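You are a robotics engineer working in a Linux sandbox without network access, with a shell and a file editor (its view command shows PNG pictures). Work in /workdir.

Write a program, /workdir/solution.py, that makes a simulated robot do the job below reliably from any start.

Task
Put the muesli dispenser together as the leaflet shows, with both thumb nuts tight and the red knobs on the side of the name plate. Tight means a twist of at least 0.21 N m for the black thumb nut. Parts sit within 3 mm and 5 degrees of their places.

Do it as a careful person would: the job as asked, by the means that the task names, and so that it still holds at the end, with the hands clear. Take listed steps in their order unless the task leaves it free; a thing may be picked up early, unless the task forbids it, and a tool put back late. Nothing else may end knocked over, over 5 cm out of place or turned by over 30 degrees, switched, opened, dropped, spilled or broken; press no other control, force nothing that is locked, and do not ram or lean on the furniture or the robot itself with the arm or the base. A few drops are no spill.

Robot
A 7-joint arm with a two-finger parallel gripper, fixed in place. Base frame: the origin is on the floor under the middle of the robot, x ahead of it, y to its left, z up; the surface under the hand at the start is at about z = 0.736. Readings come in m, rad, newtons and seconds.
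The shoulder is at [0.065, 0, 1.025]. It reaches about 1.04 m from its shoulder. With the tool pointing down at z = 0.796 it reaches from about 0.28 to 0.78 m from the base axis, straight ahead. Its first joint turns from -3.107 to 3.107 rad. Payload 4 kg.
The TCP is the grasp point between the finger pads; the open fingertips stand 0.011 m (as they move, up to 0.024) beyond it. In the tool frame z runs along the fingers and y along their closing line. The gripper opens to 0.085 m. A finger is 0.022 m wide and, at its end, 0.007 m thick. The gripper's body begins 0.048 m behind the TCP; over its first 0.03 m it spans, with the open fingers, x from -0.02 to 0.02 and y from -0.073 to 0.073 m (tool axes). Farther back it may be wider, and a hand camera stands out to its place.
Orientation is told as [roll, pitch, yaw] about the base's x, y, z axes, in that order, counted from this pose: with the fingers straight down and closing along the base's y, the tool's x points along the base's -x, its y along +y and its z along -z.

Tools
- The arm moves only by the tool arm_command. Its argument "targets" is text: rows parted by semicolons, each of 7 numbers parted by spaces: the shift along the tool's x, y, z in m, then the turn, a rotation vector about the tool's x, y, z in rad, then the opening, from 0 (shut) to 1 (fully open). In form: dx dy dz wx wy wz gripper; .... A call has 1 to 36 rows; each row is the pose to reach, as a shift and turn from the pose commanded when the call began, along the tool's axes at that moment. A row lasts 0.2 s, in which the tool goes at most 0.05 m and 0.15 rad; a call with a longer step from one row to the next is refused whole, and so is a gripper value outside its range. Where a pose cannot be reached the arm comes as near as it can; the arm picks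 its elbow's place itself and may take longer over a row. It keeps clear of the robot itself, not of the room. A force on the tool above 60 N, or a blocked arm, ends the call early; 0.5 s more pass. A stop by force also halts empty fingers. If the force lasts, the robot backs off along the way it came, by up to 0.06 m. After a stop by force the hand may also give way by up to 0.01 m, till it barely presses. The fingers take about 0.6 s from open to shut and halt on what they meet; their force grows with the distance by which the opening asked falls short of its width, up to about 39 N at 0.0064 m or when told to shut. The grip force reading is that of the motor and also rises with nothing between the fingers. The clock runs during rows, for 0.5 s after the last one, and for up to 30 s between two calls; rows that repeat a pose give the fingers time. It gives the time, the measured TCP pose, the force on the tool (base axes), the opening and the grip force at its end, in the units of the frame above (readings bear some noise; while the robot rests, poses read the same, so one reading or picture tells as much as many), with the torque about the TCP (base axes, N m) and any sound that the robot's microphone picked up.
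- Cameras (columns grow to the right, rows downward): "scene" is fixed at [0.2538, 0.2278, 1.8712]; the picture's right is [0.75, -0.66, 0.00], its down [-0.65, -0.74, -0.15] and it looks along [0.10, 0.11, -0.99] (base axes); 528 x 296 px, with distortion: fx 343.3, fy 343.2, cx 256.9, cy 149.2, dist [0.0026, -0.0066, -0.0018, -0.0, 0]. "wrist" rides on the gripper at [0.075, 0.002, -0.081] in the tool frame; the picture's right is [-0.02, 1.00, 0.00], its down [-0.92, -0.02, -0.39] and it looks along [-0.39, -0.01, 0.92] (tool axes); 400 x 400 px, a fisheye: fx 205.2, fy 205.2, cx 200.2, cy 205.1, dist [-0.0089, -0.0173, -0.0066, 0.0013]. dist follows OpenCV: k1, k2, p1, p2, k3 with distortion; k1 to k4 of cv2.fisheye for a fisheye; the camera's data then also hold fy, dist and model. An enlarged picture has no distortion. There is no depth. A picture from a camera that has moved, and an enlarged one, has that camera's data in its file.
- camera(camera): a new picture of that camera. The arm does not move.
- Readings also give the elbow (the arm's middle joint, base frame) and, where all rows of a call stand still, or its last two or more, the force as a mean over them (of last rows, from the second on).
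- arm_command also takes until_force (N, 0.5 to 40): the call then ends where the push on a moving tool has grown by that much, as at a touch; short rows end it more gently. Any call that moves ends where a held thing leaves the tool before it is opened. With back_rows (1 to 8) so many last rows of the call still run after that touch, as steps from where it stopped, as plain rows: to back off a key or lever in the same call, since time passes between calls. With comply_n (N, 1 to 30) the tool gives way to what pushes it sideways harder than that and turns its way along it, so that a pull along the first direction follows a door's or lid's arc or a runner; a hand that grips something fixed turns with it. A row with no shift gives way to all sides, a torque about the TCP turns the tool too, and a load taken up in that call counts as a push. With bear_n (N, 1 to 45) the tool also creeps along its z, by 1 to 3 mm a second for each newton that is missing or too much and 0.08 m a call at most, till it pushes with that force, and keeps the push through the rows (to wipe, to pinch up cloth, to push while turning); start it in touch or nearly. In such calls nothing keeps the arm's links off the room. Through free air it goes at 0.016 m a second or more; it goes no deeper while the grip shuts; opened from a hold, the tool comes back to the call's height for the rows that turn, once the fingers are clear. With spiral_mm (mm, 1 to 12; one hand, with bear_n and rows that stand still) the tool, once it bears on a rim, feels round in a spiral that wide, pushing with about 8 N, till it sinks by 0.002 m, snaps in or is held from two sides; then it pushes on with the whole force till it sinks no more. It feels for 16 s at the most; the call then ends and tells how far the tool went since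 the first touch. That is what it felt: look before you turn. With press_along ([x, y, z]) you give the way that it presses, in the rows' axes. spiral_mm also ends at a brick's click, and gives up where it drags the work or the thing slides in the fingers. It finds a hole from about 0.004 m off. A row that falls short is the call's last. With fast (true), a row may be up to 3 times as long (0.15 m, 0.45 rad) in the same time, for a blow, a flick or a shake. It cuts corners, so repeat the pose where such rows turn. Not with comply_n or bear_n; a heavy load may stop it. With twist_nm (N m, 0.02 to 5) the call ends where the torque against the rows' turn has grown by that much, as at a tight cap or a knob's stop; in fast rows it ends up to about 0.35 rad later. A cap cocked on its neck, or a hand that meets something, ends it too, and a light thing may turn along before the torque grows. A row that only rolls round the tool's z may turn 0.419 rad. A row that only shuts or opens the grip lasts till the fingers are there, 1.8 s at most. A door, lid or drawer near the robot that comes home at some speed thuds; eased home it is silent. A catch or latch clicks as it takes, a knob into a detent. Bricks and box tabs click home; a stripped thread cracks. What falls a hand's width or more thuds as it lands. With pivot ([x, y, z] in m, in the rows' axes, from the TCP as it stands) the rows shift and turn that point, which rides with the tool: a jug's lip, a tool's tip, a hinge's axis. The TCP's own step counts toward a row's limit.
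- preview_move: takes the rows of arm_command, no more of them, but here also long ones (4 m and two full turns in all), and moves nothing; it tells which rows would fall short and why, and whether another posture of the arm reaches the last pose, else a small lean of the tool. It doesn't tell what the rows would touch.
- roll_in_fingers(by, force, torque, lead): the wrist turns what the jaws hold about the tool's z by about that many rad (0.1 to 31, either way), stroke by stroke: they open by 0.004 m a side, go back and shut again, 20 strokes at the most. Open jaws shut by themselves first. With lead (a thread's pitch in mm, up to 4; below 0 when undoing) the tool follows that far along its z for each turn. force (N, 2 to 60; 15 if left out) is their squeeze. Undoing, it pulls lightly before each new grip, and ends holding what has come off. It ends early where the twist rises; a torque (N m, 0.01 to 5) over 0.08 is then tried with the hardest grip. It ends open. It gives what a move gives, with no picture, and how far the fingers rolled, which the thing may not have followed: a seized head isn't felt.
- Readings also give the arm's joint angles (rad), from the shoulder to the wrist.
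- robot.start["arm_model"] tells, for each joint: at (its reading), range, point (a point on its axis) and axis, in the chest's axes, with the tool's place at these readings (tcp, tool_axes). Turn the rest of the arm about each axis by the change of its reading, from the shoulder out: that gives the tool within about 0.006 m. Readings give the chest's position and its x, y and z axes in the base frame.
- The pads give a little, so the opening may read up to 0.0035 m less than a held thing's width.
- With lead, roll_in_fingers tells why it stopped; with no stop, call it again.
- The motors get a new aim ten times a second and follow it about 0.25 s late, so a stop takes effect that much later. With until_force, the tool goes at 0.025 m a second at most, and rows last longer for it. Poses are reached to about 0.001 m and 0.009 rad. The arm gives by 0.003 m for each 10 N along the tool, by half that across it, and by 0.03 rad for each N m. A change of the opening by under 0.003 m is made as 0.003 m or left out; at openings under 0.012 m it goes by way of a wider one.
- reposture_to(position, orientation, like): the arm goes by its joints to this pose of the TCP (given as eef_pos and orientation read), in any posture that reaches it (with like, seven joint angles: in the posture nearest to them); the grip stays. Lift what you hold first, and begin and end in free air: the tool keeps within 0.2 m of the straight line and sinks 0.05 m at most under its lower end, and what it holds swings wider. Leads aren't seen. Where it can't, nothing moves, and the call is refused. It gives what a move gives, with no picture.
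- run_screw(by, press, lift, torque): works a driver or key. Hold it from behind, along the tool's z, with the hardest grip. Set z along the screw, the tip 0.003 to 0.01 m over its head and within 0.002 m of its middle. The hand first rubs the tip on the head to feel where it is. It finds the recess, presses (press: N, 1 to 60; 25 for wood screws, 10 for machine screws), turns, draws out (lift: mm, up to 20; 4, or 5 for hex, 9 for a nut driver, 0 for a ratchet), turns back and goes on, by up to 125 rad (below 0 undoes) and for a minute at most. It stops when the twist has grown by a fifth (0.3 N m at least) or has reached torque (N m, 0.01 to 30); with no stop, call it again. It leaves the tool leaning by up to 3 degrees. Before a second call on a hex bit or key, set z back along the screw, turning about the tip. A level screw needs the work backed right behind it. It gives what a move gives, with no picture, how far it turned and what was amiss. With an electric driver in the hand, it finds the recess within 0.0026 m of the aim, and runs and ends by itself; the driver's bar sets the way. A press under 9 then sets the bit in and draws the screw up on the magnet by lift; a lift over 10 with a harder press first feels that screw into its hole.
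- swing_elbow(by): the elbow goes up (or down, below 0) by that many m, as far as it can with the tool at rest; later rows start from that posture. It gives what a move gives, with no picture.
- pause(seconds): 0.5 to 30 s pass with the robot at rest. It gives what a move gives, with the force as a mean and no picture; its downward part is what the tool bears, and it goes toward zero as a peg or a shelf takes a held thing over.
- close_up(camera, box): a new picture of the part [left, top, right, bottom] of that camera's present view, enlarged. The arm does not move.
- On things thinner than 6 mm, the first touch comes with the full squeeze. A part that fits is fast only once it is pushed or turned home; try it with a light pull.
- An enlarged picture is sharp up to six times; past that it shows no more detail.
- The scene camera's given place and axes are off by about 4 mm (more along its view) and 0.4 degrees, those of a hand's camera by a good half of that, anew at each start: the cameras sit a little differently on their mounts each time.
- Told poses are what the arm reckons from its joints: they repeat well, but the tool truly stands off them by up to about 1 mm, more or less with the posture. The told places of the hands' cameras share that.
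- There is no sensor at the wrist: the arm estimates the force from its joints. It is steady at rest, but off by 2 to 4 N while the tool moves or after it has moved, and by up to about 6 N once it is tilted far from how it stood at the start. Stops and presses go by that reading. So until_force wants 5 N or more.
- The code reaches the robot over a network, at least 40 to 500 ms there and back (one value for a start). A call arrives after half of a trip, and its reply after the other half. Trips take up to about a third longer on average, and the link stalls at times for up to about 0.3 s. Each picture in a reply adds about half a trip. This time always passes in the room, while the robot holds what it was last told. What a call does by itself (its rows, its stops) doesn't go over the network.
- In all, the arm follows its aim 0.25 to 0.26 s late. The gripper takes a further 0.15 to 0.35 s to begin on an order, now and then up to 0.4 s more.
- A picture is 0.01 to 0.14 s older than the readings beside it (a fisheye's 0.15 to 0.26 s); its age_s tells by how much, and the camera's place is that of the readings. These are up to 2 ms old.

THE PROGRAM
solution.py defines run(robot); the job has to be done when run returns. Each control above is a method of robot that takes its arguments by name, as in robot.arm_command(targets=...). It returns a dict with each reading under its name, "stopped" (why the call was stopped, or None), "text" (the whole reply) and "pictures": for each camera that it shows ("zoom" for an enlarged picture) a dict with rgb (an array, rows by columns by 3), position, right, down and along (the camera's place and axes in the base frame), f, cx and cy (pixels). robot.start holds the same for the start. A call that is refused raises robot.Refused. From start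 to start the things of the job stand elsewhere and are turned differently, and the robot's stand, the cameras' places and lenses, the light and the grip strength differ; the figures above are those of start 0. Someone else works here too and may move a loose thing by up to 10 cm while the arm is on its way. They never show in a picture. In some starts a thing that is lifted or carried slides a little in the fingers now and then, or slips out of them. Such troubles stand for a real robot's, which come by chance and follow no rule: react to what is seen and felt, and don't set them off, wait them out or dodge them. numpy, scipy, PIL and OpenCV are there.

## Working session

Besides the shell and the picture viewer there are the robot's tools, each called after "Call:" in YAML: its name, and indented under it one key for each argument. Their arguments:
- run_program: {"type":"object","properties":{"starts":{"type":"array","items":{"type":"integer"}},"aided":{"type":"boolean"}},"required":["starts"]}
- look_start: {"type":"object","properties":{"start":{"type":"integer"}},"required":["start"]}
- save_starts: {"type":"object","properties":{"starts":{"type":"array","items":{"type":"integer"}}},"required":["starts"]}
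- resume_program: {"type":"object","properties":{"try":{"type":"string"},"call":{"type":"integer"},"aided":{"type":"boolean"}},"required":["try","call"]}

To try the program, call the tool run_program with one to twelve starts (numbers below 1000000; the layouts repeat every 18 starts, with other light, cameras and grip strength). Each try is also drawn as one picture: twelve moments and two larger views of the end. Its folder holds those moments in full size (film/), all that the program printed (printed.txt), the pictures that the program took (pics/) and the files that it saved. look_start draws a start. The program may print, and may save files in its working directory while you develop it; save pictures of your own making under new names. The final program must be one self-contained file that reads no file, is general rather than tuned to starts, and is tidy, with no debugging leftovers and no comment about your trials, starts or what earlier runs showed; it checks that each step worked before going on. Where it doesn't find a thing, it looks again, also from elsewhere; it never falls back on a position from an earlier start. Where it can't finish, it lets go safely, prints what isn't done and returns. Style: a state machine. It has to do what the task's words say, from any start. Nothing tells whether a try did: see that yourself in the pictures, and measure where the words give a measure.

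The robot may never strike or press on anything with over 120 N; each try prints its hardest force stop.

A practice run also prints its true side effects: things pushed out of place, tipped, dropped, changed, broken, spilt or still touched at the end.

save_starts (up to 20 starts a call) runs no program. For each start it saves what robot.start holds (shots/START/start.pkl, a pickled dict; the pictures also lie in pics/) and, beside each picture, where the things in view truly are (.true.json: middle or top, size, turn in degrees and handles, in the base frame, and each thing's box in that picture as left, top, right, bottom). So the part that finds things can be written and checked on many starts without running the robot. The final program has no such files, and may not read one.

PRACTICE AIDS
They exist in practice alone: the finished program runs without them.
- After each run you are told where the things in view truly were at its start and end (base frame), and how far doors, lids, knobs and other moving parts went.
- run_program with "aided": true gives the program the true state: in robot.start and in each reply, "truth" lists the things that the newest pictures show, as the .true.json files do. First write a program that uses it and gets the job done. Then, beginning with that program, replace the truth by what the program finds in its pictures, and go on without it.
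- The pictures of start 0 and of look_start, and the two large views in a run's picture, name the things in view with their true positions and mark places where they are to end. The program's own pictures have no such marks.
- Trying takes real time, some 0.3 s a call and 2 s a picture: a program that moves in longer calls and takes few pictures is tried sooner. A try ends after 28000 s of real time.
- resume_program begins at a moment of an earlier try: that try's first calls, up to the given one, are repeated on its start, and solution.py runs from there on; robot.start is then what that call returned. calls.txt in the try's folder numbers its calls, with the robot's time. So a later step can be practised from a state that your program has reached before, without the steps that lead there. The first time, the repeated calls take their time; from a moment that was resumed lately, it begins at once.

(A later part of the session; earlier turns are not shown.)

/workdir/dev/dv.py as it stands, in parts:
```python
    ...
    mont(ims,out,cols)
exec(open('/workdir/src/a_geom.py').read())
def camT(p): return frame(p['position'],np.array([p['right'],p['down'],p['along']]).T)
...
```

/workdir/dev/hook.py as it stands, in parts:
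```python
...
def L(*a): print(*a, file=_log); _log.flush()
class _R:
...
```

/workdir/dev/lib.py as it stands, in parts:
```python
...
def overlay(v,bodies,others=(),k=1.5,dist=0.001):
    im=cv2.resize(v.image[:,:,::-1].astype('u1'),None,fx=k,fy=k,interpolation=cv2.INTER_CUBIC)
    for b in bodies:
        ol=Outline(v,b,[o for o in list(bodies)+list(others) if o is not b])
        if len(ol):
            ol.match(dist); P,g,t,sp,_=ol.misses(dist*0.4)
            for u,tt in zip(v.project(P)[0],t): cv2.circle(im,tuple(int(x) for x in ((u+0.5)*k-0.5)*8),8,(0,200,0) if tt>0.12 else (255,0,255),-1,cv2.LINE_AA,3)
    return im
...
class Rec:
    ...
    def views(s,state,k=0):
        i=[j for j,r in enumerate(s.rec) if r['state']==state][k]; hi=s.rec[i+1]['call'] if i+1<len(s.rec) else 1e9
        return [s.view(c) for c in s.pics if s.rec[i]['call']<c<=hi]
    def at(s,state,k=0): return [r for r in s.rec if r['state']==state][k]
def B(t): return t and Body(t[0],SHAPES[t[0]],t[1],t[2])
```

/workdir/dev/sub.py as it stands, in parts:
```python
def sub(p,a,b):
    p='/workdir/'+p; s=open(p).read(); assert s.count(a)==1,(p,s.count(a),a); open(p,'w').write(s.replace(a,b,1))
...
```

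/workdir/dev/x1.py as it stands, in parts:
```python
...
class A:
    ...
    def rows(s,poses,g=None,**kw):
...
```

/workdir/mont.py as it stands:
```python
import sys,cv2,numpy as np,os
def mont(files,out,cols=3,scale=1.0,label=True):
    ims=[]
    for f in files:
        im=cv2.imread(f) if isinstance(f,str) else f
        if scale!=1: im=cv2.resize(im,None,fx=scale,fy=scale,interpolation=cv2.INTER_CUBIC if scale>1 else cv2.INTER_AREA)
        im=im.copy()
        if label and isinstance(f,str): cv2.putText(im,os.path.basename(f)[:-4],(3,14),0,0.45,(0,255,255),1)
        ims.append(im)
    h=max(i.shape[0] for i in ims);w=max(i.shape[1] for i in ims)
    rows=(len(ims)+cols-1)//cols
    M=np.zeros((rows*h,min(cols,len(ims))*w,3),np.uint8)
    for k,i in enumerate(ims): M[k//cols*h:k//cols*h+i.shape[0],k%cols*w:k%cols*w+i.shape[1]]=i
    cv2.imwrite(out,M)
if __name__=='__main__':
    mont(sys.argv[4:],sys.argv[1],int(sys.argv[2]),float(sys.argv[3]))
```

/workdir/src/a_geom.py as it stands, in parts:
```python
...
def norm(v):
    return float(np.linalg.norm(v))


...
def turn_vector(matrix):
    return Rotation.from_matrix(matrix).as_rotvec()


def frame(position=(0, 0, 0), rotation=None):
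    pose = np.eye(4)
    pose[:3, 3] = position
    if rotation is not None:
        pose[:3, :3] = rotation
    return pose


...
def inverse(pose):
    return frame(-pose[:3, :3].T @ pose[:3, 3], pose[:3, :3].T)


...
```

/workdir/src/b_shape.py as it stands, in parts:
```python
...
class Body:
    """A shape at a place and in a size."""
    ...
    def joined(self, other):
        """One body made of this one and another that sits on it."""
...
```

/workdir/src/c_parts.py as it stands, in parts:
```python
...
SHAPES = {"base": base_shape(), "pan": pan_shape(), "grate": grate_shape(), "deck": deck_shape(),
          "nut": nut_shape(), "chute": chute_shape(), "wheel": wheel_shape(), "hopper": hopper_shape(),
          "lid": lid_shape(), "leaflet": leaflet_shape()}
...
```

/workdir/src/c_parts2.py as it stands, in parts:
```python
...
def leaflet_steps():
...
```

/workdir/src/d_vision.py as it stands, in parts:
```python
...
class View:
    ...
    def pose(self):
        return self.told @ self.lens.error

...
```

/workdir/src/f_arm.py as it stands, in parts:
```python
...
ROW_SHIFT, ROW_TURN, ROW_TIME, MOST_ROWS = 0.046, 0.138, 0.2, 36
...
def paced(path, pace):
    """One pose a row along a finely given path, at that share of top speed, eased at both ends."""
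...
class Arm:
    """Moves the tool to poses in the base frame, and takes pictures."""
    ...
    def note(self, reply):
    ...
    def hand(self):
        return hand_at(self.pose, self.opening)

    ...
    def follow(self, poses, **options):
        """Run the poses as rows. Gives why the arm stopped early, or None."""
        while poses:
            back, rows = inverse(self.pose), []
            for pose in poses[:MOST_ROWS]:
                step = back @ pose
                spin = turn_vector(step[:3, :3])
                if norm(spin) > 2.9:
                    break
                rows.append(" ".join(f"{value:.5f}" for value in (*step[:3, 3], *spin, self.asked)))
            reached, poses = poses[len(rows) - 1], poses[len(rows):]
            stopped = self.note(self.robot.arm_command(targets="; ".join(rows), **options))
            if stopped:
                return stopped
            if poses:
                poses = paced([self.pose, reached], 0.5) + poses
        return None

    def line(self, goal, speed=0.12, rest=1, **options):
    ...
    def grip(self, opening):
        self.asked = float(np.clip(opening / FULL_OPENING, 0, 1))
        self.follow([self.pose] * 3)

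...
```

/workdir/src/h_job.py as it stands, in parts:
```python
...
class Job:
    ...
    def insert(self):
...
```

```bash
cd /workdir; ls runs/010_start5 | grep -v "^f"; ls runs/010_start5/film runs/010_start0 | grep -v "^f[0-9]"; ls runs/010_start0/pics | wc -l; sed -n '20,75p' runs/010_start0/log.txt | cut -c1-190
```

```text
calls.txt
log.txt
pics
printed.txt
rec.pkl
solution.py
runs/010_start0:
calls.txt
film
film.png
log.txt
pics
printed.txt
solution.py

runs/010_start5/film:
00_0s.png
01_20s.png
02_51s.png
03_90s.png
04_109s.png
05_143s.png
06_175s.png
07_225s.png
08_318s.png
09_533s.png
10_668s.png
11_781s.png
17810
   c37 t61 arm_  [414.7 399.9 960.7] F [0.3 2.5 1. ] T [-0.22 -0.07  0.05] w85.3 q3 0.48 q7 -1.08   
   c39 t65 arm_  [368.7 348.3 999.6] F [-0.3  3.   4.2] T [-0.63  0.23 -0.16] w85.3 q3 0.79 q7 -2.12   
== find_parts [pan] call 40 cpu 15
== choose [pan] call 40 cpu 26
== approach [pan] call 40 cpu 27
  grip cost 0.00 w 2.4 [ 1.58  0.43  0.77 -0.    0.    0.71]
   c41 t82 arm_  [136.1 433.4 940.1] F [ 1.5  1.9 -1.1] T [-0.23  0.25  0.12] w85.3 q3 0.08 q7 -0.04   
   c42 t85 arm_  [ 56.6 430.4 921.2] F [0.2 1.9 0.1] T [-0.25 -0.03  0.03] w85.3 q3 -0.16 q7 0.64   
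  fit0 pan 0.57/298 moved [-1.08  0.96 -0.08] [ 0.   -0.    1.05] true [-0.1 -0.5  0.6] tilt 0/0.0 yaw 1.1
   c46 t88 arm_  [ 56.7 430.4 921.3] F [0.1 2.1 0.1] T [-0.27 -0.04  0.04] w20.5 q3 -0.16 q7 0.64   
   c47 t90 arm_  [ 57.1 428.3 830. ] F [-0.8  2.   0.4] T [-0.17 -0.28  0.08] w20.5 q3 -0.16 q7 0.62   
  fit1 pan 0.49/625 moved [ 0.21 -0.32 -0.04] [ 0.   -0.    0.15] true [-0.  -0.1  0.6] tilt 0/0.0 yaw 1.3
== grasp [pan] call 50 cpu 27
   c51 t93 arm_  [ 56.9 429.1 800.7] F [-1.4  1.1  0.1] T [-0.09 -0.25  0.  ] w20.5 q3 -0.14 q7 0.59   
   c52 t95 arm_ {'until_force': 10} [ 57.7 429.  770.2] F [ 0.6  1.  -0.1] T [-0.01  0.02  0.04] w20.5 q3 -0.11 q7 0.61   
   c53 t97 arm_  [ 57.7 429.  770.3] F [0.4 0.9 0.1] T [ 0.01  0.01 -0.02] w2.7 q3 -0.11 q7 0.61   
== lift [pan] call 53 cpu 27
   c54 t99 arm_  [ 58. 429. 830.] F [-0.3  0.3 -1. ] T [-0.06  0.03  0.08] w2.7 q3 -0.14 q7 0.62   
  fit2 pan 0.62/184 moved [1.54 0.47 0.35] [ 0.27 -0.09  0.47] true [-1.  -0.3  1.5] tilt 0/0.3 yaw 0.6
== bring [pan] call 57 cpu 27
   c58 t108 arm_  [462.6 463.1 821.1] F [-1.   2.1 -0.4] T [-0.36 -0.22  0.03] w2.7 q3 0.52 q7 -1.14   
== align [pan] call 58 cpu 28
  fit3 pan 0.49/189 moved [ 0.4   0.9  -0.25] [ 0.48 -0.06  0.16] true [-0.   0.6  2.1] tilt 1/0.6 yaw 0.6
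  fit4 base 1.00/162 moved [0.26 1.33 0.28] [-0.   -0.   -0.15] true [0.3 0.8 0.7] tilt 0/0.0 yaw -0.2
  OFF [-0.83  0.81 38.49] [ 0.15 -0.01  0.61]
   c62 t110 arm_  [463.7 461.1 793.9] F [-0.6  3.8 -0.8] T [-0.5  -0.24  0.1 ] w2.7 q3 0.50 q7 -1.14   
  fit5 pan 0.40/202 moved [ 0.04  0.88 -1.8 ] [1.38 0.19 0.27] true [-0.4  1.1  0.7] tilt 1/1.3 yaw 0.7
  fit6 base 0.99/166 moved [ 0.05 -0.87  0.09] [-0.    0.    0.15] true [-0.1  0.1  0.8] tilt 0/0.0 yaw -0.0
  OFF [-0.09  0.3  11.61] [-0.12  0.04 -0.53]
   c66 t114 arm_  [462.8 460.7 794.5] F [ 0.4  1.9 -1.8] T [-0.11  0.03  0.09] w2.7 q3 0.50 q7 -1.14   
  fit7 pan 0.49/174 moved [ 0.03  0.87 -1.82] [1.46 0.18 0.27] true [0.2 0.3 0.1] tilt 1/1.4 yaw 0.2
  fit8 base 0.96/180 moved [ 0.01 -0.    0.13] [0.   0.   0.06] true [-0.1  0.1  0.9] tilt 0/0.0 yaw 0.0
  OFF [ 0.06 -0.54 11.92] [-0.06  0.04 -0.09]
== insert [pan] call 69 cpu 29
   c70 t116 arm_ {'until_force': 8} [463.  461.8 787.6] F [0.  0.3 3.5] T [-0.15 -0.32 -0.03] w2.7 q3 0.51 q7 -1.14   
   c71 t118 arm_ {'until_force': 8} [463.3 461.7 787.5] F [-1.2 -0.5  1.4] T [ 0.11 -0.08  0.  ] w2.7 q3 0.50 q7 -1.13 STOP stopped in row 7: the force on the tool changed by as much as was 
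  fit9 pan 0.51/139 moved [ 0.57  0.07 -0.23] [ 0.12 -1.6   0.05] true [-0.   0.6  0.5] tilt 2/1.8 yaw 0.0
  fit10 base 0.98/121 moved [-0.    0.16  0.2 ] [ 0.    0.   -0.03] true [-0.   0.2  1.1] tilt 0/0.0 yaw -0.0
  OFF [0.33 0.56 4.52] [ 0.2  -0.16  0.  ]
!! TROUBLE the part does not go home
== release [pan] call 74 cpu 30
   c75 t120 arm_  [463.4 461.8 787.5] F [-0.9 -0.2  0.9] T [ 0.13 -0.07  0.  ] w20.0 q3 0.50 q7 -1.13   
   c76 t123 arm_  [463.8 462.5 837.3] F [ 0.4  2.8 -1. ] T [-0.43  0.13  0.2 ] w20.0 q3 0.51 q7 -1.16   
== check [pan] call 76 cpu 30
  fit11 base 0.99/444 moved [-0.28 -0.08 -0.3 ] [ 0.    0.   -0.01] true [-0.3  0.3  0.8] tilt 0/0.0 yaw -0.0
  fit12 pan 0.82/155 moved [0.13 1.63 0.42] [-0.71 -1.45 -0.06] true [0.5 2.2 1.2] tilt 2/1.7 yaw -0.1
  fit13 pan 0.42/302 moved [-0.1  -1.58  0.11] [-0.02 -0.09 -0.97] true [-2.1 -0.8 -3.9] tilt 2/0.1 yaw -1.0
!! TROUBLE the part is not in its place
  CHECK pan [0.74 2.27 5.25] [-0.51 -1.61 -0.05]
== choose [grate] call 79 cpu 31
== approach [grate] call 79 cpu 33
  grip cost 0.00 w 26.9 [ 0.12  0.39  0.76  0.   -0.    0.05]
   c80 t132 arm_  [445.7  46.5 914.7] F [-0.7  0.5 -0.2] T [ 0.12 -0.11  0.04] w20.0 q3 0.43 q7 0.25   
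  fit14 nut 0.83/250 moved [-0.14 -0.57 -0.04] [ 0.    0.   -2.83] true [ 0.7 -0.   0.3] tilt 0/0.0 yaw -3.8
   c83 t134 arm_  [446.   46.6 914.1] F [-0.7  2.1  0.4] T [-0.16 -0.09  0.12] w44.7 q3 0.43 q7 0.25   
   c84 t137 arm_  [446.9  47.1 824.1] F [ 0.4  1.3 -0.1] T [-0.12  0.16  0.02] w44.7 q3 0.38 q7 0.32   
```

```bash
cd /workdir; for r in 010_start0 010_start2; do head -300 runs/$r/log.txt > runs/$r/log_head.txt; grep -c . runs/$r/log.txt; grep -n "STOP" runs/$r/log.txt | grep -v "changed by as much" | cut -c1-260 | head -5; done; grep "moved" runs/010_start0/log.txt | awk '{print}' | grep -E "fit[0-9]+ [a-z]+ 0\.[0-3]" | head; ls runs/010_start0/pics | head -3; python mont.py tmp/m.jpg 1 0.8 runs/010_start5/f092.jpg runs/010_start5/f094.jpg runs/010_start5/f083.jpg
```

```text
24423
1996
1995:   c1829 t2648 arm_  [ 519.1 -389.4  802.2] F [ 0.6 -1.2  0.3] T [0.36 0.42 0.26] w0.0 q3 0.49 q7 0.28 STOP stopped in row 5: the held thing left the tool; the commanded pose is now the measured one {'stopped in row 5': 'the held thing left the tool; the 
000_scene.json
000_scene.png
000_wrist.json
```

View /workdir/tmp/m.jpg

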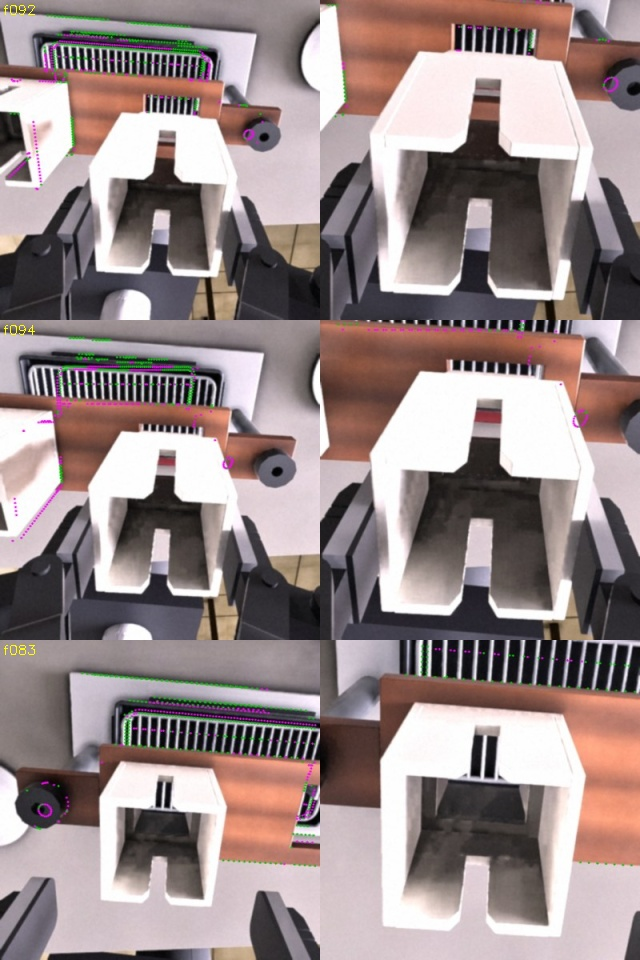

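```bash
cd /workdir; rm -rf runs/010_start0/pics runs/010_start2/pics; (cd runs/010_start0; ls | grep -E "^f[0-9]+.jpg" | awk '{n=substr($0,2)+0; if (n>20) print}' | xargs rm); (cd runs/010_start2; ls | grep -E "^f[0-9]+.jpg" | awk '{n=substr($0,2)+0; if (n>20) print}' | xargs rm); du -sh runs/010*; grep CHECK runs/010_start5/log.txt; cat > dev/t1.py <<'E'
from lib import *
R=Rec('010_start5')
r=R.at('align',6); stand=B(r['stand'])
for st in leaflet_steps():
    if st.name in r['built']: stand=stand.joined(Body(st.kind,SHAPES[st.kind],stand.pose@r['built'][st.name],stand.size))
vs=R.views('align',6)
print(len(vs),[v.focal for v in vs], stand.size)
load=B(r['load'])
ims=[]
for v in (vs[0],vs[2]):
    held=load.at(v.hand.pose@load.pose)
    ims.append(overlay(v,[stand],[held],k=2))
cv2.imwrite('/workdir/tmp/m.jpg',np.hstack(ims))
E
cd dev; python t1.py
```

```text
8.1M	runs/010_start0
125M	runs/010_start2
95M	runs/010_start5
  CHECK pan [ 0.08 -0.54 -0.13] [ 0.01  0.01 -0.38]
  CHECK grate [-0.82 -2.55  1.15] [-0.12 -0.25  0.52]
  CHECK deck [ 0.48  0.55 -0.44] [0.07 0.03 0.12]
  CHECK left nut [ 0.37  0.45 -0.08] [ 0.01  0.   -0.  ]
  CHECK right nut [ 1.11 -0.29 -0.11] [0.01 0.   0.  ]
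  CHECK left chute [-1.14  0.85 -0.05] [ 0.37  0.19 -0.13]
  CHECK right chute [ 6.63 -2.45 25.88] [-0.07  0.14  0.01]
  CHECK left wheel [-9.8  -2.73 51.67] [ 0.34  0.08 -0.1 ]
6 [315.6, 477.9, 317.3, 477.9, 315.1, 477.9] 0.9450057826177336
```

View /workdir/tmp/m.jpg

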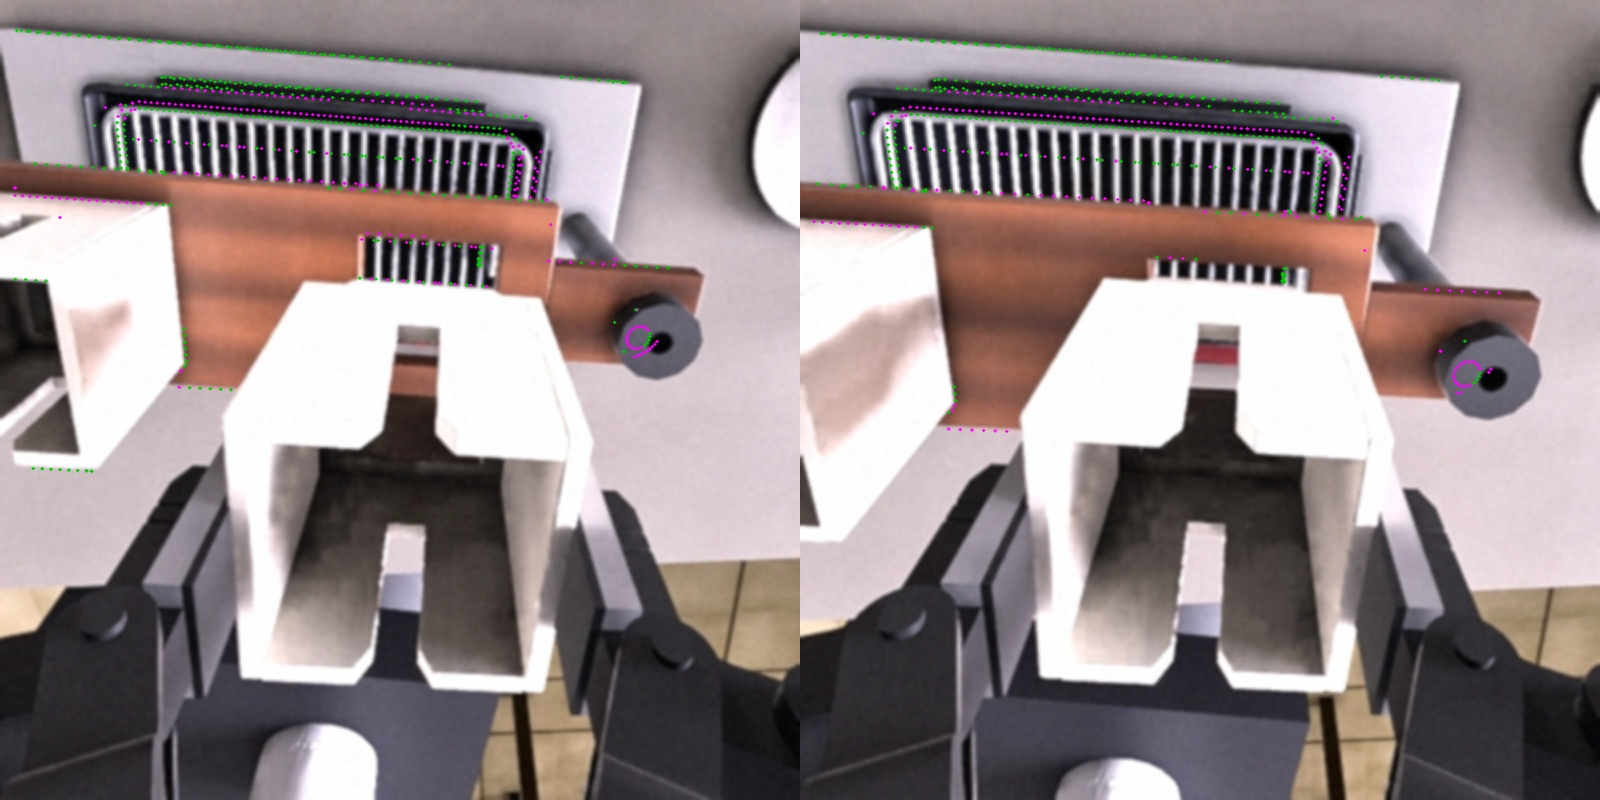

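```bash
cd /workdir; sed -n '28,72p' runs/010_start2/log.txt | grep -E "fit|OFF|CHECK|until" | cut -c1-150; python mont.py tmp/m.jpg 1 1.1 runs/010_start0/f012.jpg runs/010_start0/f009.jpg
```

```text
  fit0 pan 0.53/303 moved [-1.02  0.7  -0.05] [-0.  -0.   1.2] true [-0.1  0.3 -0. ] tilt 0/0.0 yaw 1.0
  fit1 pan 0.46/639 moved [-0.28  0.01  0.04] [-0.   -0.    0.03] true [-0.2 -0.   0. ] tilt 0/0.0 yaw 1.1
   c52 t96 arm_ {'until_force': 10} [400.7 333.2 776.7] F [ 0.7 -1.3  0.5] T [0.32 0.17 0.15] w20.3 q3 0.11 q7 0.66   
  fit2 pan 0.75/193 moved [ 2.22  1.36 -0.06] [0.27 0.79 0.42] true [-1.1  0.8  0. ] tilt 1/0.9 yaw 0.4
  fit3 pan 0.62/151 moved [ 2.18  0.27 -1.57] [0.98 0.28 0.05] true [-0.2  1.3 -0.8] tilt 1/0.8 yaw 0.1
  fit4 base 0.86/281 moved [-0.2  -0.4  -0.06] [-0.  0. -0.] true [-0.2  0.7  0. ] tilt 0/0.0 yaw 0.1
  OFF [ 0.79 -1.28 39.39] [-0.37  0.2  -0.07]
  fit5 pan 0.72/152 moved [ 1.27  0.06 -2.12] [ 0.94  0.42 -0.01] true [ 0.2 -0.  -0.3] tilt 1/1.1 yaw 0.1
  fit6 base 0.79/209 moved [ 0.33 -0.44  0.03] [ 0.    0.   -0.05] true [-0.7  0.5  0.1] tilt 0/0.0 yaw 0.1
  OFF [ 0.36 -0.22 11.45] [ 0.08 -0.09  0.  ]
   c66 t111 arm_ {'until_force': 8} [520.5  49.  793.5] F [-1.1  0.2  5.9] T [0.16 0.09 0.23] w2.7 q3 0.15 q7 1.40   
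   c67 t113 arm_ {'until_force': 8} [520.5  49.  793.4] F [ 0.  -1.5  0.7] T [0.23 0.1  0.27] w2.7 q3 0.15 q7 1.39 STOP stopped in row 5: the force on
  fit7 pan 0.62/150 moved [ 1.27  0.07 -0.83] [ 0.6  -2.11  0.  ] true [-0.1 -0.4 -1.5] tilt 2/2.3 yaw 0.3
  fit8 base 0.64/212 moved [ 0.15  0.18 -0.27] [-0.    0.    0.05] true [-0.5  0.3 -0.2] tilt 0/0.0 yaw 0.1
  OFF [ 1.98 -0.78  4.35] [ 0.47 -2.3   0.12]
  fit9 base 0.58/483 moved [-0.02 -0.19  0.35] [ 0.    0.   -0.08] true [-0.7  0.3  0.2] tilt 0/0.0 yaw 0.1
  fit10 pan 0.75/229 moved [ 1.3  -2.72 -2.74] [1.81 0.7  0.02] true [ 2.1 -0.6 -4.2] tilt 2/2.8 yaw 0.3
  fit11 pan 0.41/311 moved [-0.68  0.52 -0.06] [0.02 0.07 0.86] true [-1.8 -2.2 -5.6] tilt 2/0.1 yaw 0.9
  CHECK pan [-3.38  3.66  1.29] [-2.28  1.59  0.26]
  fit12 lid 0.90/578 moved [ 1.29 -1.44 -0.17] [ 0.  -0.   0.1] true [-0.1 -0.2 -0.6] tilt 0/0.0 yaw 3.7
  fit13 lid 0.89/1124 moved [-0.03 -0.08 -0.34] [ 0.   -0.    1.01] true [-0.2 -0.2 -1. ] tilt 0/0.0 yaw 4.7
```

View /workdir/tmp/m.jpg

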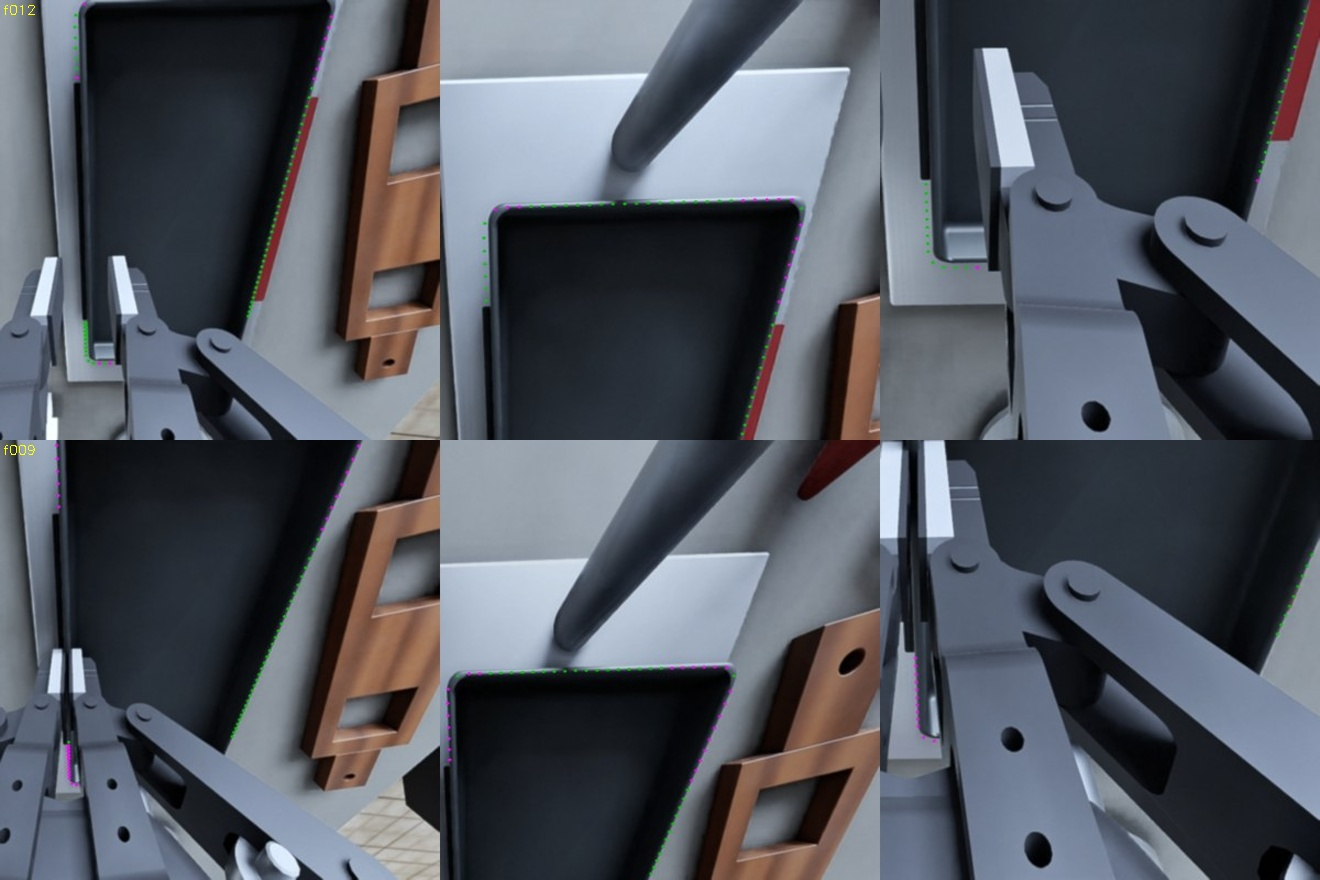

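```bash
cd /workdir; cat mk.sh dev/sub.py; sed -n '172,182p' runs/010_start5/calls.txt | cut -c1-120; python - <<'E'
import sys; sys.path.insert(0,'dev')
from sub import *
sub('src/a_geom.py','    return frame(-pose[:3, :3].T @ pose[:3, 3], pose[:3, :3].T)','    return np.linalg.inv(pose)')
sub('src/f_arm.py','''            back, rows = inverse(self.pose), []
            for pose in poses[:MOST_ROWS]:
                step = back @ pose
                spin = turn_vector(step[:3, :3])
                if norm(spin) > 2.9:
                    break
                rows.append(" ".join(f"{value:.5f}" for value in (*step[:3, 3], *spin, self.asked)))
            reached, poses = poses[len(rows) - 1], poses[len(rows):]
            stopped = self.note(self.robot.arm_command(targets="; ".join(rows), **options))
            if stopped:
                return stopped
            if poses:
                poses = paced([self.pose, reached], 0.5) + poses
        return None
''','''            rows = [np.zeros(6)]
            for step in inverse(self.pose) @ np.array(poses[:MOST_ROWS]):
                row = np.concatenate([step[:3, 3], turn_vector(step[:3, :3])])
                if norm(row[:3] - rows[-1][:3]) > 1.06 * ROW_SHIFT or norm(row[3:] - rows[-1][3:]) > 1.06 * ROW_TURN:
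                    break
                rows.append(row)
            if len(rows) == 1:
                poses = paced([self.pose, poses[0]], 0.5) + poses[1:]
                continue
            stopped, poses = self.send(rows[1:], **options), poses[len(rows) - 1:]
            if stopped:
                return stopped
        return None

    def send(self, rows, **options):
        targets = "; ".join(" ".join(f"{value:.5f}" for value in (*row, self.asked)) for row in rows)
        return self.note(self.robot.arm_command(targets=targets, **options))
''')
E
cat > dev/x2.py <<'E'

def run(robot):
    robot=_R(robot); arm=Arm(robot); arm.asked=0
    def nut():
        c=[t for t in arm.reply.get('truth') or [] if 'nut' in t['name']]
        t=min(c,key=lambda t:norm(arm.pose[:3,3]-t['centre'])); L('      nut',t['centre'],t['yaw'],t['tilt'],{k:v for k,v in t.items() if k not in('centre','yaw','tilt','name','size','box','foot_top_z')})
    def roll(a,step,dz=0,**o):
        n=math.ceil(abs(a)/step); r=arm.send([(0,0,dz*k/n,0,0,a*k/n) for k in range(1,n+1)],**o); nut(); return r
    L(robot.start.keys())
    st=roll(2.3,0.14,0.0004,twist_nm=0.3)
    for k in range(12):
        arm.grip(0.036); nut()
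        roll(-2.3-arm.joints[6],0.4)
        arm.grip(0)
        st=roll(4.6,0.14,0.0008,twist_nm=0.3)
        if st: break
    L(arm.reply['text'])
    arm.note(robot.pause(seconds=1)); arm.note(robot.pause(seconds=2))
    arm.grip(0.036); nut(); roll(-arm.joints[6],0.4); roll(0.1,0.05); arm.grip(0)
    for k in range(16):
        roll(0.04,0.02)
        if abs(arm.torque[2])>2: break
    arm.grip(0.036); nut(); arm.grip(0)
    roll(1.0,0.05); arm.grip(0.036); nut()
E
./mk.sh dev/x2.py
```

```text
#!/bin/bash
cd /workdir; export LC_ALL=C
cat src/*.py > solution.py
if [ "$1" != final ]; then cat dev/hook.py "$@" >> solution.py; fi
python3 -m py_compile solution.py && wc -l solution.py
def sub(p,a,b):
    p='/workdir/'+p; s=open(p).read(); assert s.count(a)==1,(p,s.count(a),a); open(p,'w').write(s.replace(a,b,1))
def between(p,a,b,new):
    p='/workdir/'+p; s=open(p).read(); i=s.index(a); j=s.index(b,i+1) if b else len(s); open(p,'w').write(s[:i]+new+s[j:])
172 248.3 s arm_command
173 248.4 s close_up
174 248.7 s close_up
175 251.5 s arm_command
176 251.7 s close_up
177 251.9 s close_up
178 317.6 s roll_in_fingers
179 377.1 s roll_in_fingers
180 425.1 s roll_in_fingers
181 426.8 s arm_command
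182 429.1 s arm_command
1785 solution.py
```

Call:
resume_program:
  try: "010_start5"
  call: 177
  aided: true

```text
start 5: the program ran to its end; ended at 355 s after 78 calls; force stops 0; side effects: the hand isn't clear of md base; picture: runs/011_start5/film.png
truly, at the start (base frame, m): muesli dispenser base middle [0.512, 0.026, 0.809], turned -86.0 degrees; crumb pan middle [0.276, 0.331, 0.747], turned 105.0 degrees; wire grate middle [0.412, -0.406, 0.754], turned 95.0 degrees; dispenser deck middle [0.359, -0.002, 0.743], turned -79.0 degrees; portion chute middle [0.544, 0.361, 0.781], turned 154.0 degrees; paddle wheel middle [0.4, 0.402, 0.756], turned 168.0 degrees; muesli hopper middle [0.678, 0.421, 0.803], turned -132.0 degrees; muesli hopper lid middle [0.43, 0.265, 0.756], turned -78.0 degrees; portion chute middle [0.658, -0.053, 0.781], turned -176.0 degrees; paddle wheel middle [0.518, -0.382, 0.756], turned 0.0 degrees; muesli hopper middle [0.655, -0.364, 0.803], turned 16.0 degrees; muesli hopper lid middle [0.586, -0.227, 0.756], turned -71.0 degrees; black thumb nut middle [0.6, 0.182, 0.746], turned 9.0 degrees; black thumb nut middle [0.723, -0.223, 0.746], turned -176.0 degrees
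truly, at the end (base frame, m): muesli dispenser base middle [0.5, 0.01, 0.809], turned -80.0 degrees; crumb pan middle [0.5, 0.011, 0.76], turned -80.0 degrees; wire grate middle [0.498, 0.01, 0.771], turned 100.0 degrees; dispenser deck middle [0.501, 0.011, 0.867], turned -80.0 degrees; portion chute middle [0.544, 0.361, 0.781], turned 154.0 degrees; paddle wheel middle [0.4, 0.402, 0.756], turned 168.0 degrees; muesli hopper middle [0.678, 0.421, 0.803], turned -132.0 degrees; muesli hopper lid middle [0.43, 0.265, 0.756], turned -78.0 degrees; portion chute middle [0.658, -0.053, 0.781], turned -176.0 degrees; paddle wheel middle [0.518, -0.382, 0.756], turned 0.0 degrees; muesli hopper middle [0.655, -0.364, 0.803], turned 16.0 degrees; muesli hopper lid middle [0.586, -0.227, 0.756], turned -71.0 degrees; black thumb nut middle [0.478, 0.136, 0.885], turned 108.0 degrees; black thumb nut middle [0.723, -0.223, 0.746], turned -176.0 degrees; muesli dispenser leaflet middle [0.814, 0.078, 0.882], turned -79.0 degrees
```

```bash
cd /workdir; cut -c1-175 runs/011_start5/log.txt | sed 's/  */ /g' | awk '/^ nut/{printf " |%s", substr($0,5,34); next} {printf "\n%s",$0}' | cut -c1-200 | grep -v "^chest\|^elbow\|^joint"
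```

```text
 c1 t253 paus {'seconds': 0.5} [501.8 153.6 906.3] F [-0.9 -1.6 4.4] T [ 0.17 -0.03 0.04] w25.3 q3 0.14 q7 -0.00 
dict_keys(['stopped', 'text', 'time', 'eef_pos', 'orientation', 'wrist_force', 'torque', 'gripper_width', 'gripper_force', 'joint angles', 'elbow', 'chest position', 'chest ax
 c4 t258 arm_ {'twist_nm': 0.3} [502.5 153.9 905.7] F [ 0.9 -3.1 2.2] T [0.46 0.05 0.08] w24.8 q3 0.75 q7 -1.97  | [0.503, 0.154, 0.885] -140.0 0 {}
 c5 t259 arm_ [502.5 153.9 905.8] F [ 0.4 -3.4 2.4] T [0.48 0.04 0.1 ] w36.1 q3 0.74 q7 -1.97  | [0.503, 0.154, 0.885] -140.0 0 {}
 c6 t260 arm_ [502.2 154. 905.6] F [ 0.8 -0.9 0.6] T [0.05 0.12 0.01] w36.1 q3 0.51 q7 -1.77  | [0.503, 0.154, 0.885] -140.0 0 {}
 c7 t262 arm_ [502.4 153.9 905.7] F [ 2.3 -1. 0. ] T [0.06 0.32 0. ] w26.9 q3 0.51 q7 -1.77 
 c8 t266 arm_ {'twist_nm': 0.3} [501.6 153.7 905.6] F [ 0.5 -0.6 1.9] T [ 0.34 0.31 -0.04] w26.5 q3 2.10 q7 -3.06 {'out of reach, approached as far as the arm can': 'row  | [0.502, 0.154, 0.885] 99.0 
 c9 t268 arm_ [502. 152.7 904.5] F [-0.9 -1.6 1. ] T [ 0.2 -0.09 0.04] w35.7 q3 2.10 q7 -3.06  | [0.502, 0.154, 0.885] 99.0 0 {}
 c10 t269 arm_ [501.1 152.4 904.7] F [-0.2 -2.5 1.4] T [ 0.28 -0.03 0.07] w35.7 q3 2.10 q7 -3.06 {'out of reach, approached as far as the arm can': 'row 1 (row 1: joint  | [0.502, 0.154, 0.885] 99.0 0
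 c11 t270 arm_ [501.8 153.4 905.1] F [1.1 0.8 2.4] T [ 0.21 -0.18 0.06] w26.9 q3 2.10 q7 -3.06 
 c12 t271 arm_ {'twist_nm': 0.3} [501.7 153.4 905.1] F [3.6 3.7 2.5] T [ 0.19 -0.15 0.05] w26.9 q3 2.10 q7 -3.06 {'out of reach, approached as far as the arm can': 'row 1  | [0.502, 0.154, 0.885] 99.0
 c13 t273 arm_ [501.8 153.4 905.1] F [-1.1 -1.8 2.5] T [ 0.2 -0.16 0.06] w35.7 q3 2.09 q7 -3.06  | [0.502, 0.154, 0.885] 99.0 0 {}
 c14 t274 arm_ [501.8 153.4 905.1] F [-1.1 -1.8 2.4] T [ 0.19 -0.17 0.06] w35.7 q3 2.09 q7 -3.06 {'out of reach, approached as far as the arm can': 'row 1 (row 1: joint  | [0.502, 0.154, 0.885] 99.0 0
 c15 t276 arm_ [501.8 153.4 905.2] F [-1.1 -1.7 2.6] T [ 0.17 -0.14 0.06] w26.5 q3 2.09 q7 -3.07 
 c16 t277 arm_ {'twist_nm': 0.3} [501.7 153.4 905.2] F [ 1.8 -0.6 2.5] T [ 0.21 -0.16 0.05] w26.9 q3 2.09 q7 -3.06 {'out of reach, approached as far as the arm can': 'row | [0.502, 0.154, 0.885] 99.0 
 c17 t278 arm_ [500. 152.9 904.9] F [ 0.2 -1.5 0.6] T [0.26 0.05 0.11] w35.7 q3 2.10 q7 -3.06  | [0.502, 0.154, 0.885] 99.0 0 {}
 c18 t279 arm_ [500.2 151.7 904.9] F [-1.5 -1.5 0.9] T [ 0.19 -0.16 0.15] w35.7 q3 2.10 q7 -3.06 {'out of reach, approached as far as the arm can': 'row 1 (row 1: joint  | [0.502, 0.154, 0.885] 99.0 0
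 c19 t281 arm_ [501.7 153.7 905.4] F [3.4 2.7 0.5] T [ 0.2 -0.21 0.12] w26.5 q3 2.10 q7 -3.07 
 c20 t282 arm_ {'twist_nm': 0.3} [500.9 153.4 905.4] F [4.8 4.8 0.2] T [ 0.17 -0.22 0.17] w26.9 q3 2.10 q7 -3.07 {'out of reach, approached as far as the arm can': 'row 1  | [0.501, 0.154, 0.885] 100.
 c21 t284 arm_ [500.9 153.5 905.4] F [-1.6 -1.8 0.2] T [ 0.23 -0.26 0.16] w35.7 q3 2.09 q7 -3.07  | [0.501, 0.154, 0.885] 100.0 0 {}
 c22 t285 arm_ [500.9 153.5 905.4] F [-1.7 -1.8 0.2] T [ 0.23 -0.27 0.13] w35.7 q3 2.09 q7 -3.07 {'out of reach, approached as far as the arm can': 'row 1 (row 1: joint  | [0.501, 0.154, 0.885] 100.0 
 c23 t286 arm_ [500.9 153.5 905.5] F [-1.7 -1.7 0.4] T [ 0.2 -0.26 0.15] w26.5 q3 2.09 q7 -3.07 
 c24 t287 arm_ {'twist_nm': 0.3} [500.9 153.5 905.5] F [-1.6 -1.7 0.4] T [ 0.2 -0.23 0.15] w26.5 q3 2.09 q7 -3.07 {'out of reach, approached as far as the arm can': 'row | [0.501, 0.154, 0.885] 100.0 
 c25 t289 arm_ [500.9 153.5 905.5] F [-1.7 -1.9 0.2] T [ 0.24 -0.28 0.14] w35.7 q3 2.09 q7 -3.07  | [0.501, 0.154, 0.885] 100.0 0 {}
 c26 t290 arm_ [500.9 153.5 905.5] F [-1.7 -1.8 0.3] T [ 0.22 -0.27 0.15] w35.7 q3 2.09 q7 -3.07 {'out of reach, approached as far as the arm can': 'row 1 (row 1: joint  | [0.501, 0.154, 0.885] 100.0 
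 c27 t291 arm_ [500.9 153.5 905.5] F [-1.6 -1.7 0.4] T [ 0.19 -0.24 0.15] w26.5 q3 2.09 q7 -3.07 
 c28 t292 arm_ {'twist_nm': 0.3} [500.9 153.5 905.5] F [-1.5 -1.7 0.4] T [ 0.2 -0.24 0.13] w26.5 q3 2.09 q7 -3.07 {'out of reach, approached as far as the arm can': 'row | [0.501, 0.154, 0.885] 100.0 
 c29 t294 arm_ [500.9 153.5 905.6] F [-1.7 -1.9 0.3] T [ 0.24 -0.25 0.17] w35.7 q3 2.09 q7 -3.07  | [0.501, 0.154, 0.885] 100.0 0 {}
 c30 t295 arm_ [500.9 153.5 905.5] F [-1.7 -1.9 0.2] T [ 0.23 -0.29 0.15] w35.7 q3 2.09 q7 -3.07 {'out of reach, approached as far as the arm can': 'row 1 (row 1: joint  | [0.501, 0.154, 0.885] 100.0 
 c31 t296 arm_ [501. 153.5 905.6] F [-1.5 -1.7 0.4] T [ 0.18 -0.26 0.14] w26.5 q3 2.09 q7 -3.07 
 c32 t297 arm_ {'twist_nm': 0.3} [501. 153.5 905.6] F [-1.5 -1.7 0.4] T [ 0.19 -0.26 0.15] w26.5 q3 2.09 q7 -3.07 {'out of reach, approached as far as the arm can': 'row | [0.501, 0.154, 0.885] 100.0 
 c33 t299 arm_ [501. 153.6 905.6] F [-1.7 -1.8 0.2] T [ 0.21 -0.28 0.13] w35.7 q3 2.09 q7 -3.07  | [0.501, 0.154, 0.885] 100.0 0 {}
 c34 t300 arm_ [501. 153.5 905.6] F [-1.7 -1.9 0.3] T [ 0.22 -0.27 0.15] w35.7 q3 2.09 q7 -3.07 {'out of reach, approached as far as the arm can': 'row 1 (row 1: joint  | [0.501, 0.154, 0.885] 100.0 0
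 c35 t301 arm_ [501. 153.6 905.6] F [-1.6 -1.7 0.4] T [ 0.18 -0.28 0.15] w26.5 q3 2.10 q7 -3.07 
 c36 t302 arm_ {'twist_nm': 0.3} [501. 153.6 905.6] F [-1.6 -1.8 0.5] T [ 0.19 -0.26 0.15] w26.5 q3 2.10 q7 -3.07 {'out of reach, approached as far as the arm can': 'row | [0.501, 0.154, 0.885] 100.0 
 c37 t304 arm_ [500.9 153.5 905.7] F [-2.7 -2.1 2.2] T [ 0.29 -0.36 0.07] w35.7 q3 2.09 q7 -3.07  | [0.501, 0.154, 0.885] 100.0 0 {}
 c38 t305 arm_ [500.9 153.5 905.7] F [-2.7 -2.1 2.2] T [ 0.28 -0.36 0.05] w35.7 q3 2.09 q7 -3.07 {'out of reach, approached as far as the arm can': 'row 1 (row 1: joint  | [0.501, 0.154, 0.885] 100.0 
 c39 t306 arm_ [500.9 153.5 905.7] F [-2.6 -2.1 2.3] T [ 0.26 -0.34 0.05] w26.5 q3 2.09 q7 -3.07 
 c40 t307 arm_ {'twist_nm': 0.3} [500.9 153.5 905.7] F [-2.6 -2.1 2.3] T [ 0.24 -0.33 0.06] w26.5 q3 2.09 q7 -3.07 {'out of reach, approached as far as the arm can': 'row | [0.501, 0.154, 0.885] 100.0
 c41 t309 arm_ [500.9 153.4 905.7] F [-2.7 -2.1 2.2] T [ 0.29 -0.36 0.07] w35.7 q3 2.09 q7 -3.07  | [0.501, 0.154, 0.885] 100.0 0 {}
 c42 t310 arm_ [500.9 153.5 905.7] F [-2.7 -2.1 2.2] T [ 0.28 -0.35 0.04] w35.7 q3 2.09 q7 -3.07 {'out of reach, approached as far as the arm can': 'row 1 (row 1: joint  | [0.501, 0.154, 0.885] 100.0 
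 c43 t312 arm_ [500.9 153.5 905.7] F [-2.6 -1.9 2.3] T [ 0.25 -0.35 0.06] w26.5 q3 2.09 q7 -3.07 
 c44 t312 arm_ {'twist_nm': 0.3} [500.9 153.5 905.7] F [-2.6 -2. 2.3] T [ 0.25 -0.34 0.06] w26.5 q3 2.09 q7 -3.07 {'out of reach, approached as far as the arm can': 'row | [0.501, 0.154, 0.885] 100.0 
 c45 t314 arm_ [500.9 153.5 905.7] F [-2.7 -2. 2.2] T [ 0.29 -0.37 0.06] w35.7 q3 2.09 q7 -3.07  | [0.501, 0.154, 0.885] 100.0 0 {}
 c46 t315 arm_ [500.9 153.5 905.7] F [-2.7 -2.1 2.2] T [ 0.29 -0.36 0.06] w35.7 q3 2.09 q7 -3.07 {'out of reach, approached as far as the arm can': 'row 1 (row 1: joint  | [0.501, 0.154, 0.885] 100.0 
 c47 t317 arm_ [501. 153.5 905.8] F [-2.5 -1.9 2.3] T [ 0.25 -0.32 0.06] w26.5 q3 2.09 q7 -3.07 
 c48 t318 arm_ {'twist_nm': 0.3} [501. 153.5 905.8] F [-2.5 -2. 2.4] T [ 0.26 -0.32 0.06] w26.5 q3 2.09 q7 -3.07 {'out of reach, approached as far as the arm can': 'row | [0.501, 0.154, 0.885] 100.0 0
 c49 t319 arm_ [501. 153.5 905.8] F [-2.6 -2.1 2.2] T [ 0.3 -0.34 0.07] w35.7 q3 2.09 q7 -3.07  | [0.501, 0.154, 0.885] 100.0 0 {}
 c50 t320 arm_ [501. 153.5 905.8] F [-2.6 -2.1 2.1] T [ 0.27 -0.34 0.07] w35.7 q3 2.09 q7 -3.07 {'out of reach, approached as far as the arm can': 'row 1 (row 1: joint  | [0.501, 0.154, 0.885] 100.0 0
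 c51 t322 arm_ [501. 153.5 905.8] F [-2.4 -2. 2.3] T [ 0.25 -0.32 0.05] w26.5 q3 2.09 q7 -3.07 
 c52 t323 arm_ {'twist_nm': 0.3} [501. 153.5 905.8] F [-2.4 -1.9 2.4] T [ 0.25 -0.33 0.06] w26.5 q3 2.09 q7 -3.07 {'out of reach, approached as far as the arm can': 'row | [0.501, 0.154, 0.885] 100.0 
time: 322.6
eef_pos: [0.501, 0.1535, 0.9058]
orientation: [0.033, -0.021, -0.705]
wrist_force: [-2.4, -1.9, 2.4]
torque: [0.25, -0.33, 0.06]
gripper_width: 0.0265
gripper_force: 27.9
out of reach, approached as far as the arm can: row 1 (row 1: joint 6, 7 at its end (1 is at the shoulder); short by 0.0 m and 0.14 rad)
 c53 t324 paus {'seconds': 1} [501. 153.5 905.8] F [-2.5 -1.9 2.3] T [ 0.24 -0.32 0.06] w26.5 q3 2.09 q7 -3.07 
 c54 t327 paus {'seconds': 2} [501. 153.5 905.8] F [-2.4 -1.9 2.4] T [ 0.24 -0.34 0.08] w26.5 q3 2.09 q7 -3.07 
 c55 t329 arm_ [501. 153.5 905.8] F [-2.6 -2. 2.2] T [ 0.27 -0.35 0.06] w35.7 q3 2.09 q7 -3.07  | [0.501, 0.154, 0.885] 100.0 0 {}
 c56 t329 arm_ [501. 153.5 905.8] F [-2.6 -2. 2.2] T [ 0.29 -0.34 0.05] w35.7 q3 2.09 q7 -3.07 {'out of reach, approached as far as the arm can': 'row 1 (row 1: joint  | [0.501, 0.154, 0.885] 100.0 0 
 c57 t330 arm_ [501. 153.5 905.8] F [-2.6 -2.1 2.1] T [ 0.31 -0.33 0.06] w35.7 q3 2.09 q7 -3.07 {'out of reach, approached as far as the arm can': 'row 2 (row 2: joint  | [0.501, 0.154, 0.885] 100.0 0
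 c58 t332 arm_ [501. 153.5 905.9] F [-2.4 -1.9 2.4] T [ 0.26 -0.31 0.07] w26.5 q3 2.09 q7 -3.07 
 c59 t333 arm_ [500.9 153.5 905.9] F [2.9 2.2 2.2] T [ 0.16 -0.27 0.06] w26.5 q3 2.09 q7 -3.07  | [0.501, 0.154, 0.885] 100.0 0 {}
 c60 t334 arm_ [498.7 153.3 905.9] F [5.1 4.5 0.2] T [ 0.32 -0.03 0.13] w26.9 q3 2.10 q7 -3.07  | [0.499, 0.154, 0.885] 100.0 0 {}
 c61 t335 arm_ [497.7 153.4 905.8] F [ 8.1 10.5 1.2] T [0. 0.22 0.07] w26.9 q3 2.10 q7 -3.07  | [0.498, 0.154, 0.885] 100.0 0 {}
 c62 t336 arm_ [495.9 153. 905.6] F [ 4.7 11.6 0.3] T [ 0.37 -0.02 0.06] w26.9 q3 2.10 q7 -3.07  | [0.496, 0.154, 0.885] 100.0 0 {}
 c63 t338 arm_ [493.6 152.2 905.8] F [ 1.2 15.2 2.4] T [ 0.22 -0.14 0.04] w26.9 q3 2.10 q7 -3.07  | [0.495, 0.153, 0.885] 99.0 0 {}
 c64 t338 arm_ [491.7 150.4 905.6] F [ 1.1 14.9 2.5] T [ 0.41 -0.04 0.05] w26.9 q3 2.10 q7 -3.07  | [0.492, 0.152, 0.885] 99.0 0 {}
 c65 t340 arm_ [490.3 149.3 905.6] F [ 1.6 14.7 0.9] T [0.34 0.03 0.08] w26.9 q3 2.10 q7 -3.07  | [0.491, 0.151, 0.885] 99.0 0 {}
 c66 t341 arm_ [489.2 146.8 905.5] F [ 1.1 15.3 3.2] T [0.31 0.08 0.07] w26.9 q3 2.10 q7 -3.06  | [0.489, 0.149, 0.885] 99.0 0 {}
 c67 t342 arm_ [488.6 146.4 905.6] F [ 2.9 15.7 4.7] T [0.32 0.19 0.07] w26.9 q3 2.10 q7 -3.06  | [0.489, 0.148, 0.885] 100.0 0 {}
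 c68 t343 arm_ [486.4 140.7 905.5] F [-1.8 8.5 3.8] T [ 0.42 -0.04 0.09] w26.5 q3 2.10 q7 -3.07  | [0.486, 0.143, 0.885] 102.0 0 {}
 c69 t344 arm_ [486.4 140.6 905.6] F [ 4.5 11.3 4.4] T [0.45 0.1 0.09] w26.5 q3 2.12 q7 -3.07  | [0.486, 0.143, 0.885] 102.0 0 {}
 c70 t345 arm_ [485.4 138.9 905.7] F [ 5.2 12.4 4.9] T [0.47 0.13 0.09] w25.5 q3 2.11 q7 -3.06  | [0.485, 0.143, 0.885] 109.0 0 {}
 c71 t346 arm_ [484.2 138.4 905.7] F [ 3.8 13.4 5.8] T [0.47 0.04 0.06] w25.5 q3 2.11 q7 -3.07  | [0.483, 0.142, 0.885] 109.0 0 {}
 c72 t347 arm_ [482.1 137. 905.6] F [ 3. 16.9 7.4] T [0.26 0.09 0.08] w25.5 q3 2.11 q7 -3.07  | [0.481, 0.141, 0.885] 109.0 0 {}
 c73 t348 arm_ [480.2 135. 905.3] F [-0.2 16.4 6.6] T [0.38 0.04 0.07] w25.5 q3 2.11 q7 -3.07  | [0.479, 0.139, 0.885] 108.0 0 {}
 c74 t349 arm_ [478.8 131.9 905.2] F [-0.1 14.9 4. ] T [ 0.27 -0.12 0.02] w25.5 q3 2.11 q7 -3.06  | [0.478, 0.136, 0.885] 108.0 0 {}
 c75 t351 arm_ [478.8 132. 905.2] F [-1.5 -0.5 -2.2] T [ 0.14 -0.27 0.1 ] w36.3 q3 2.11 q7 -3.07  | [0.478, 0.136, 0.885] 108.0 0 {}
 c76 t353 arm_ [478.8 132.1 905.3] F [-1.4 -0.4 -1.8] T [ 0.09 -0.22 0.08] w25.3 q3 2.11 q7 -3.07 
 c77 t353 arm_ [478.8 132.1 905.3] F [-1.3 -0.3 -1.8] T [ 0.07 -0.21 0.09] w25.3 q3 2.11 q7 -3.07 {'out of reach, approached as far as the arm can': 'row 1 (row 1: joint  | [0.478, 0.136, 0.885] 108.0
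 c78 t355 arm_ [478.7 132. 905.4] F [-2.3 -0.4 -0.9] T [ 0.07 -0.38 0.04] w36.3 q3 2.11 q7 -3.07  | [0.478, 0.136, 0.885] 108.0 0 {}
```

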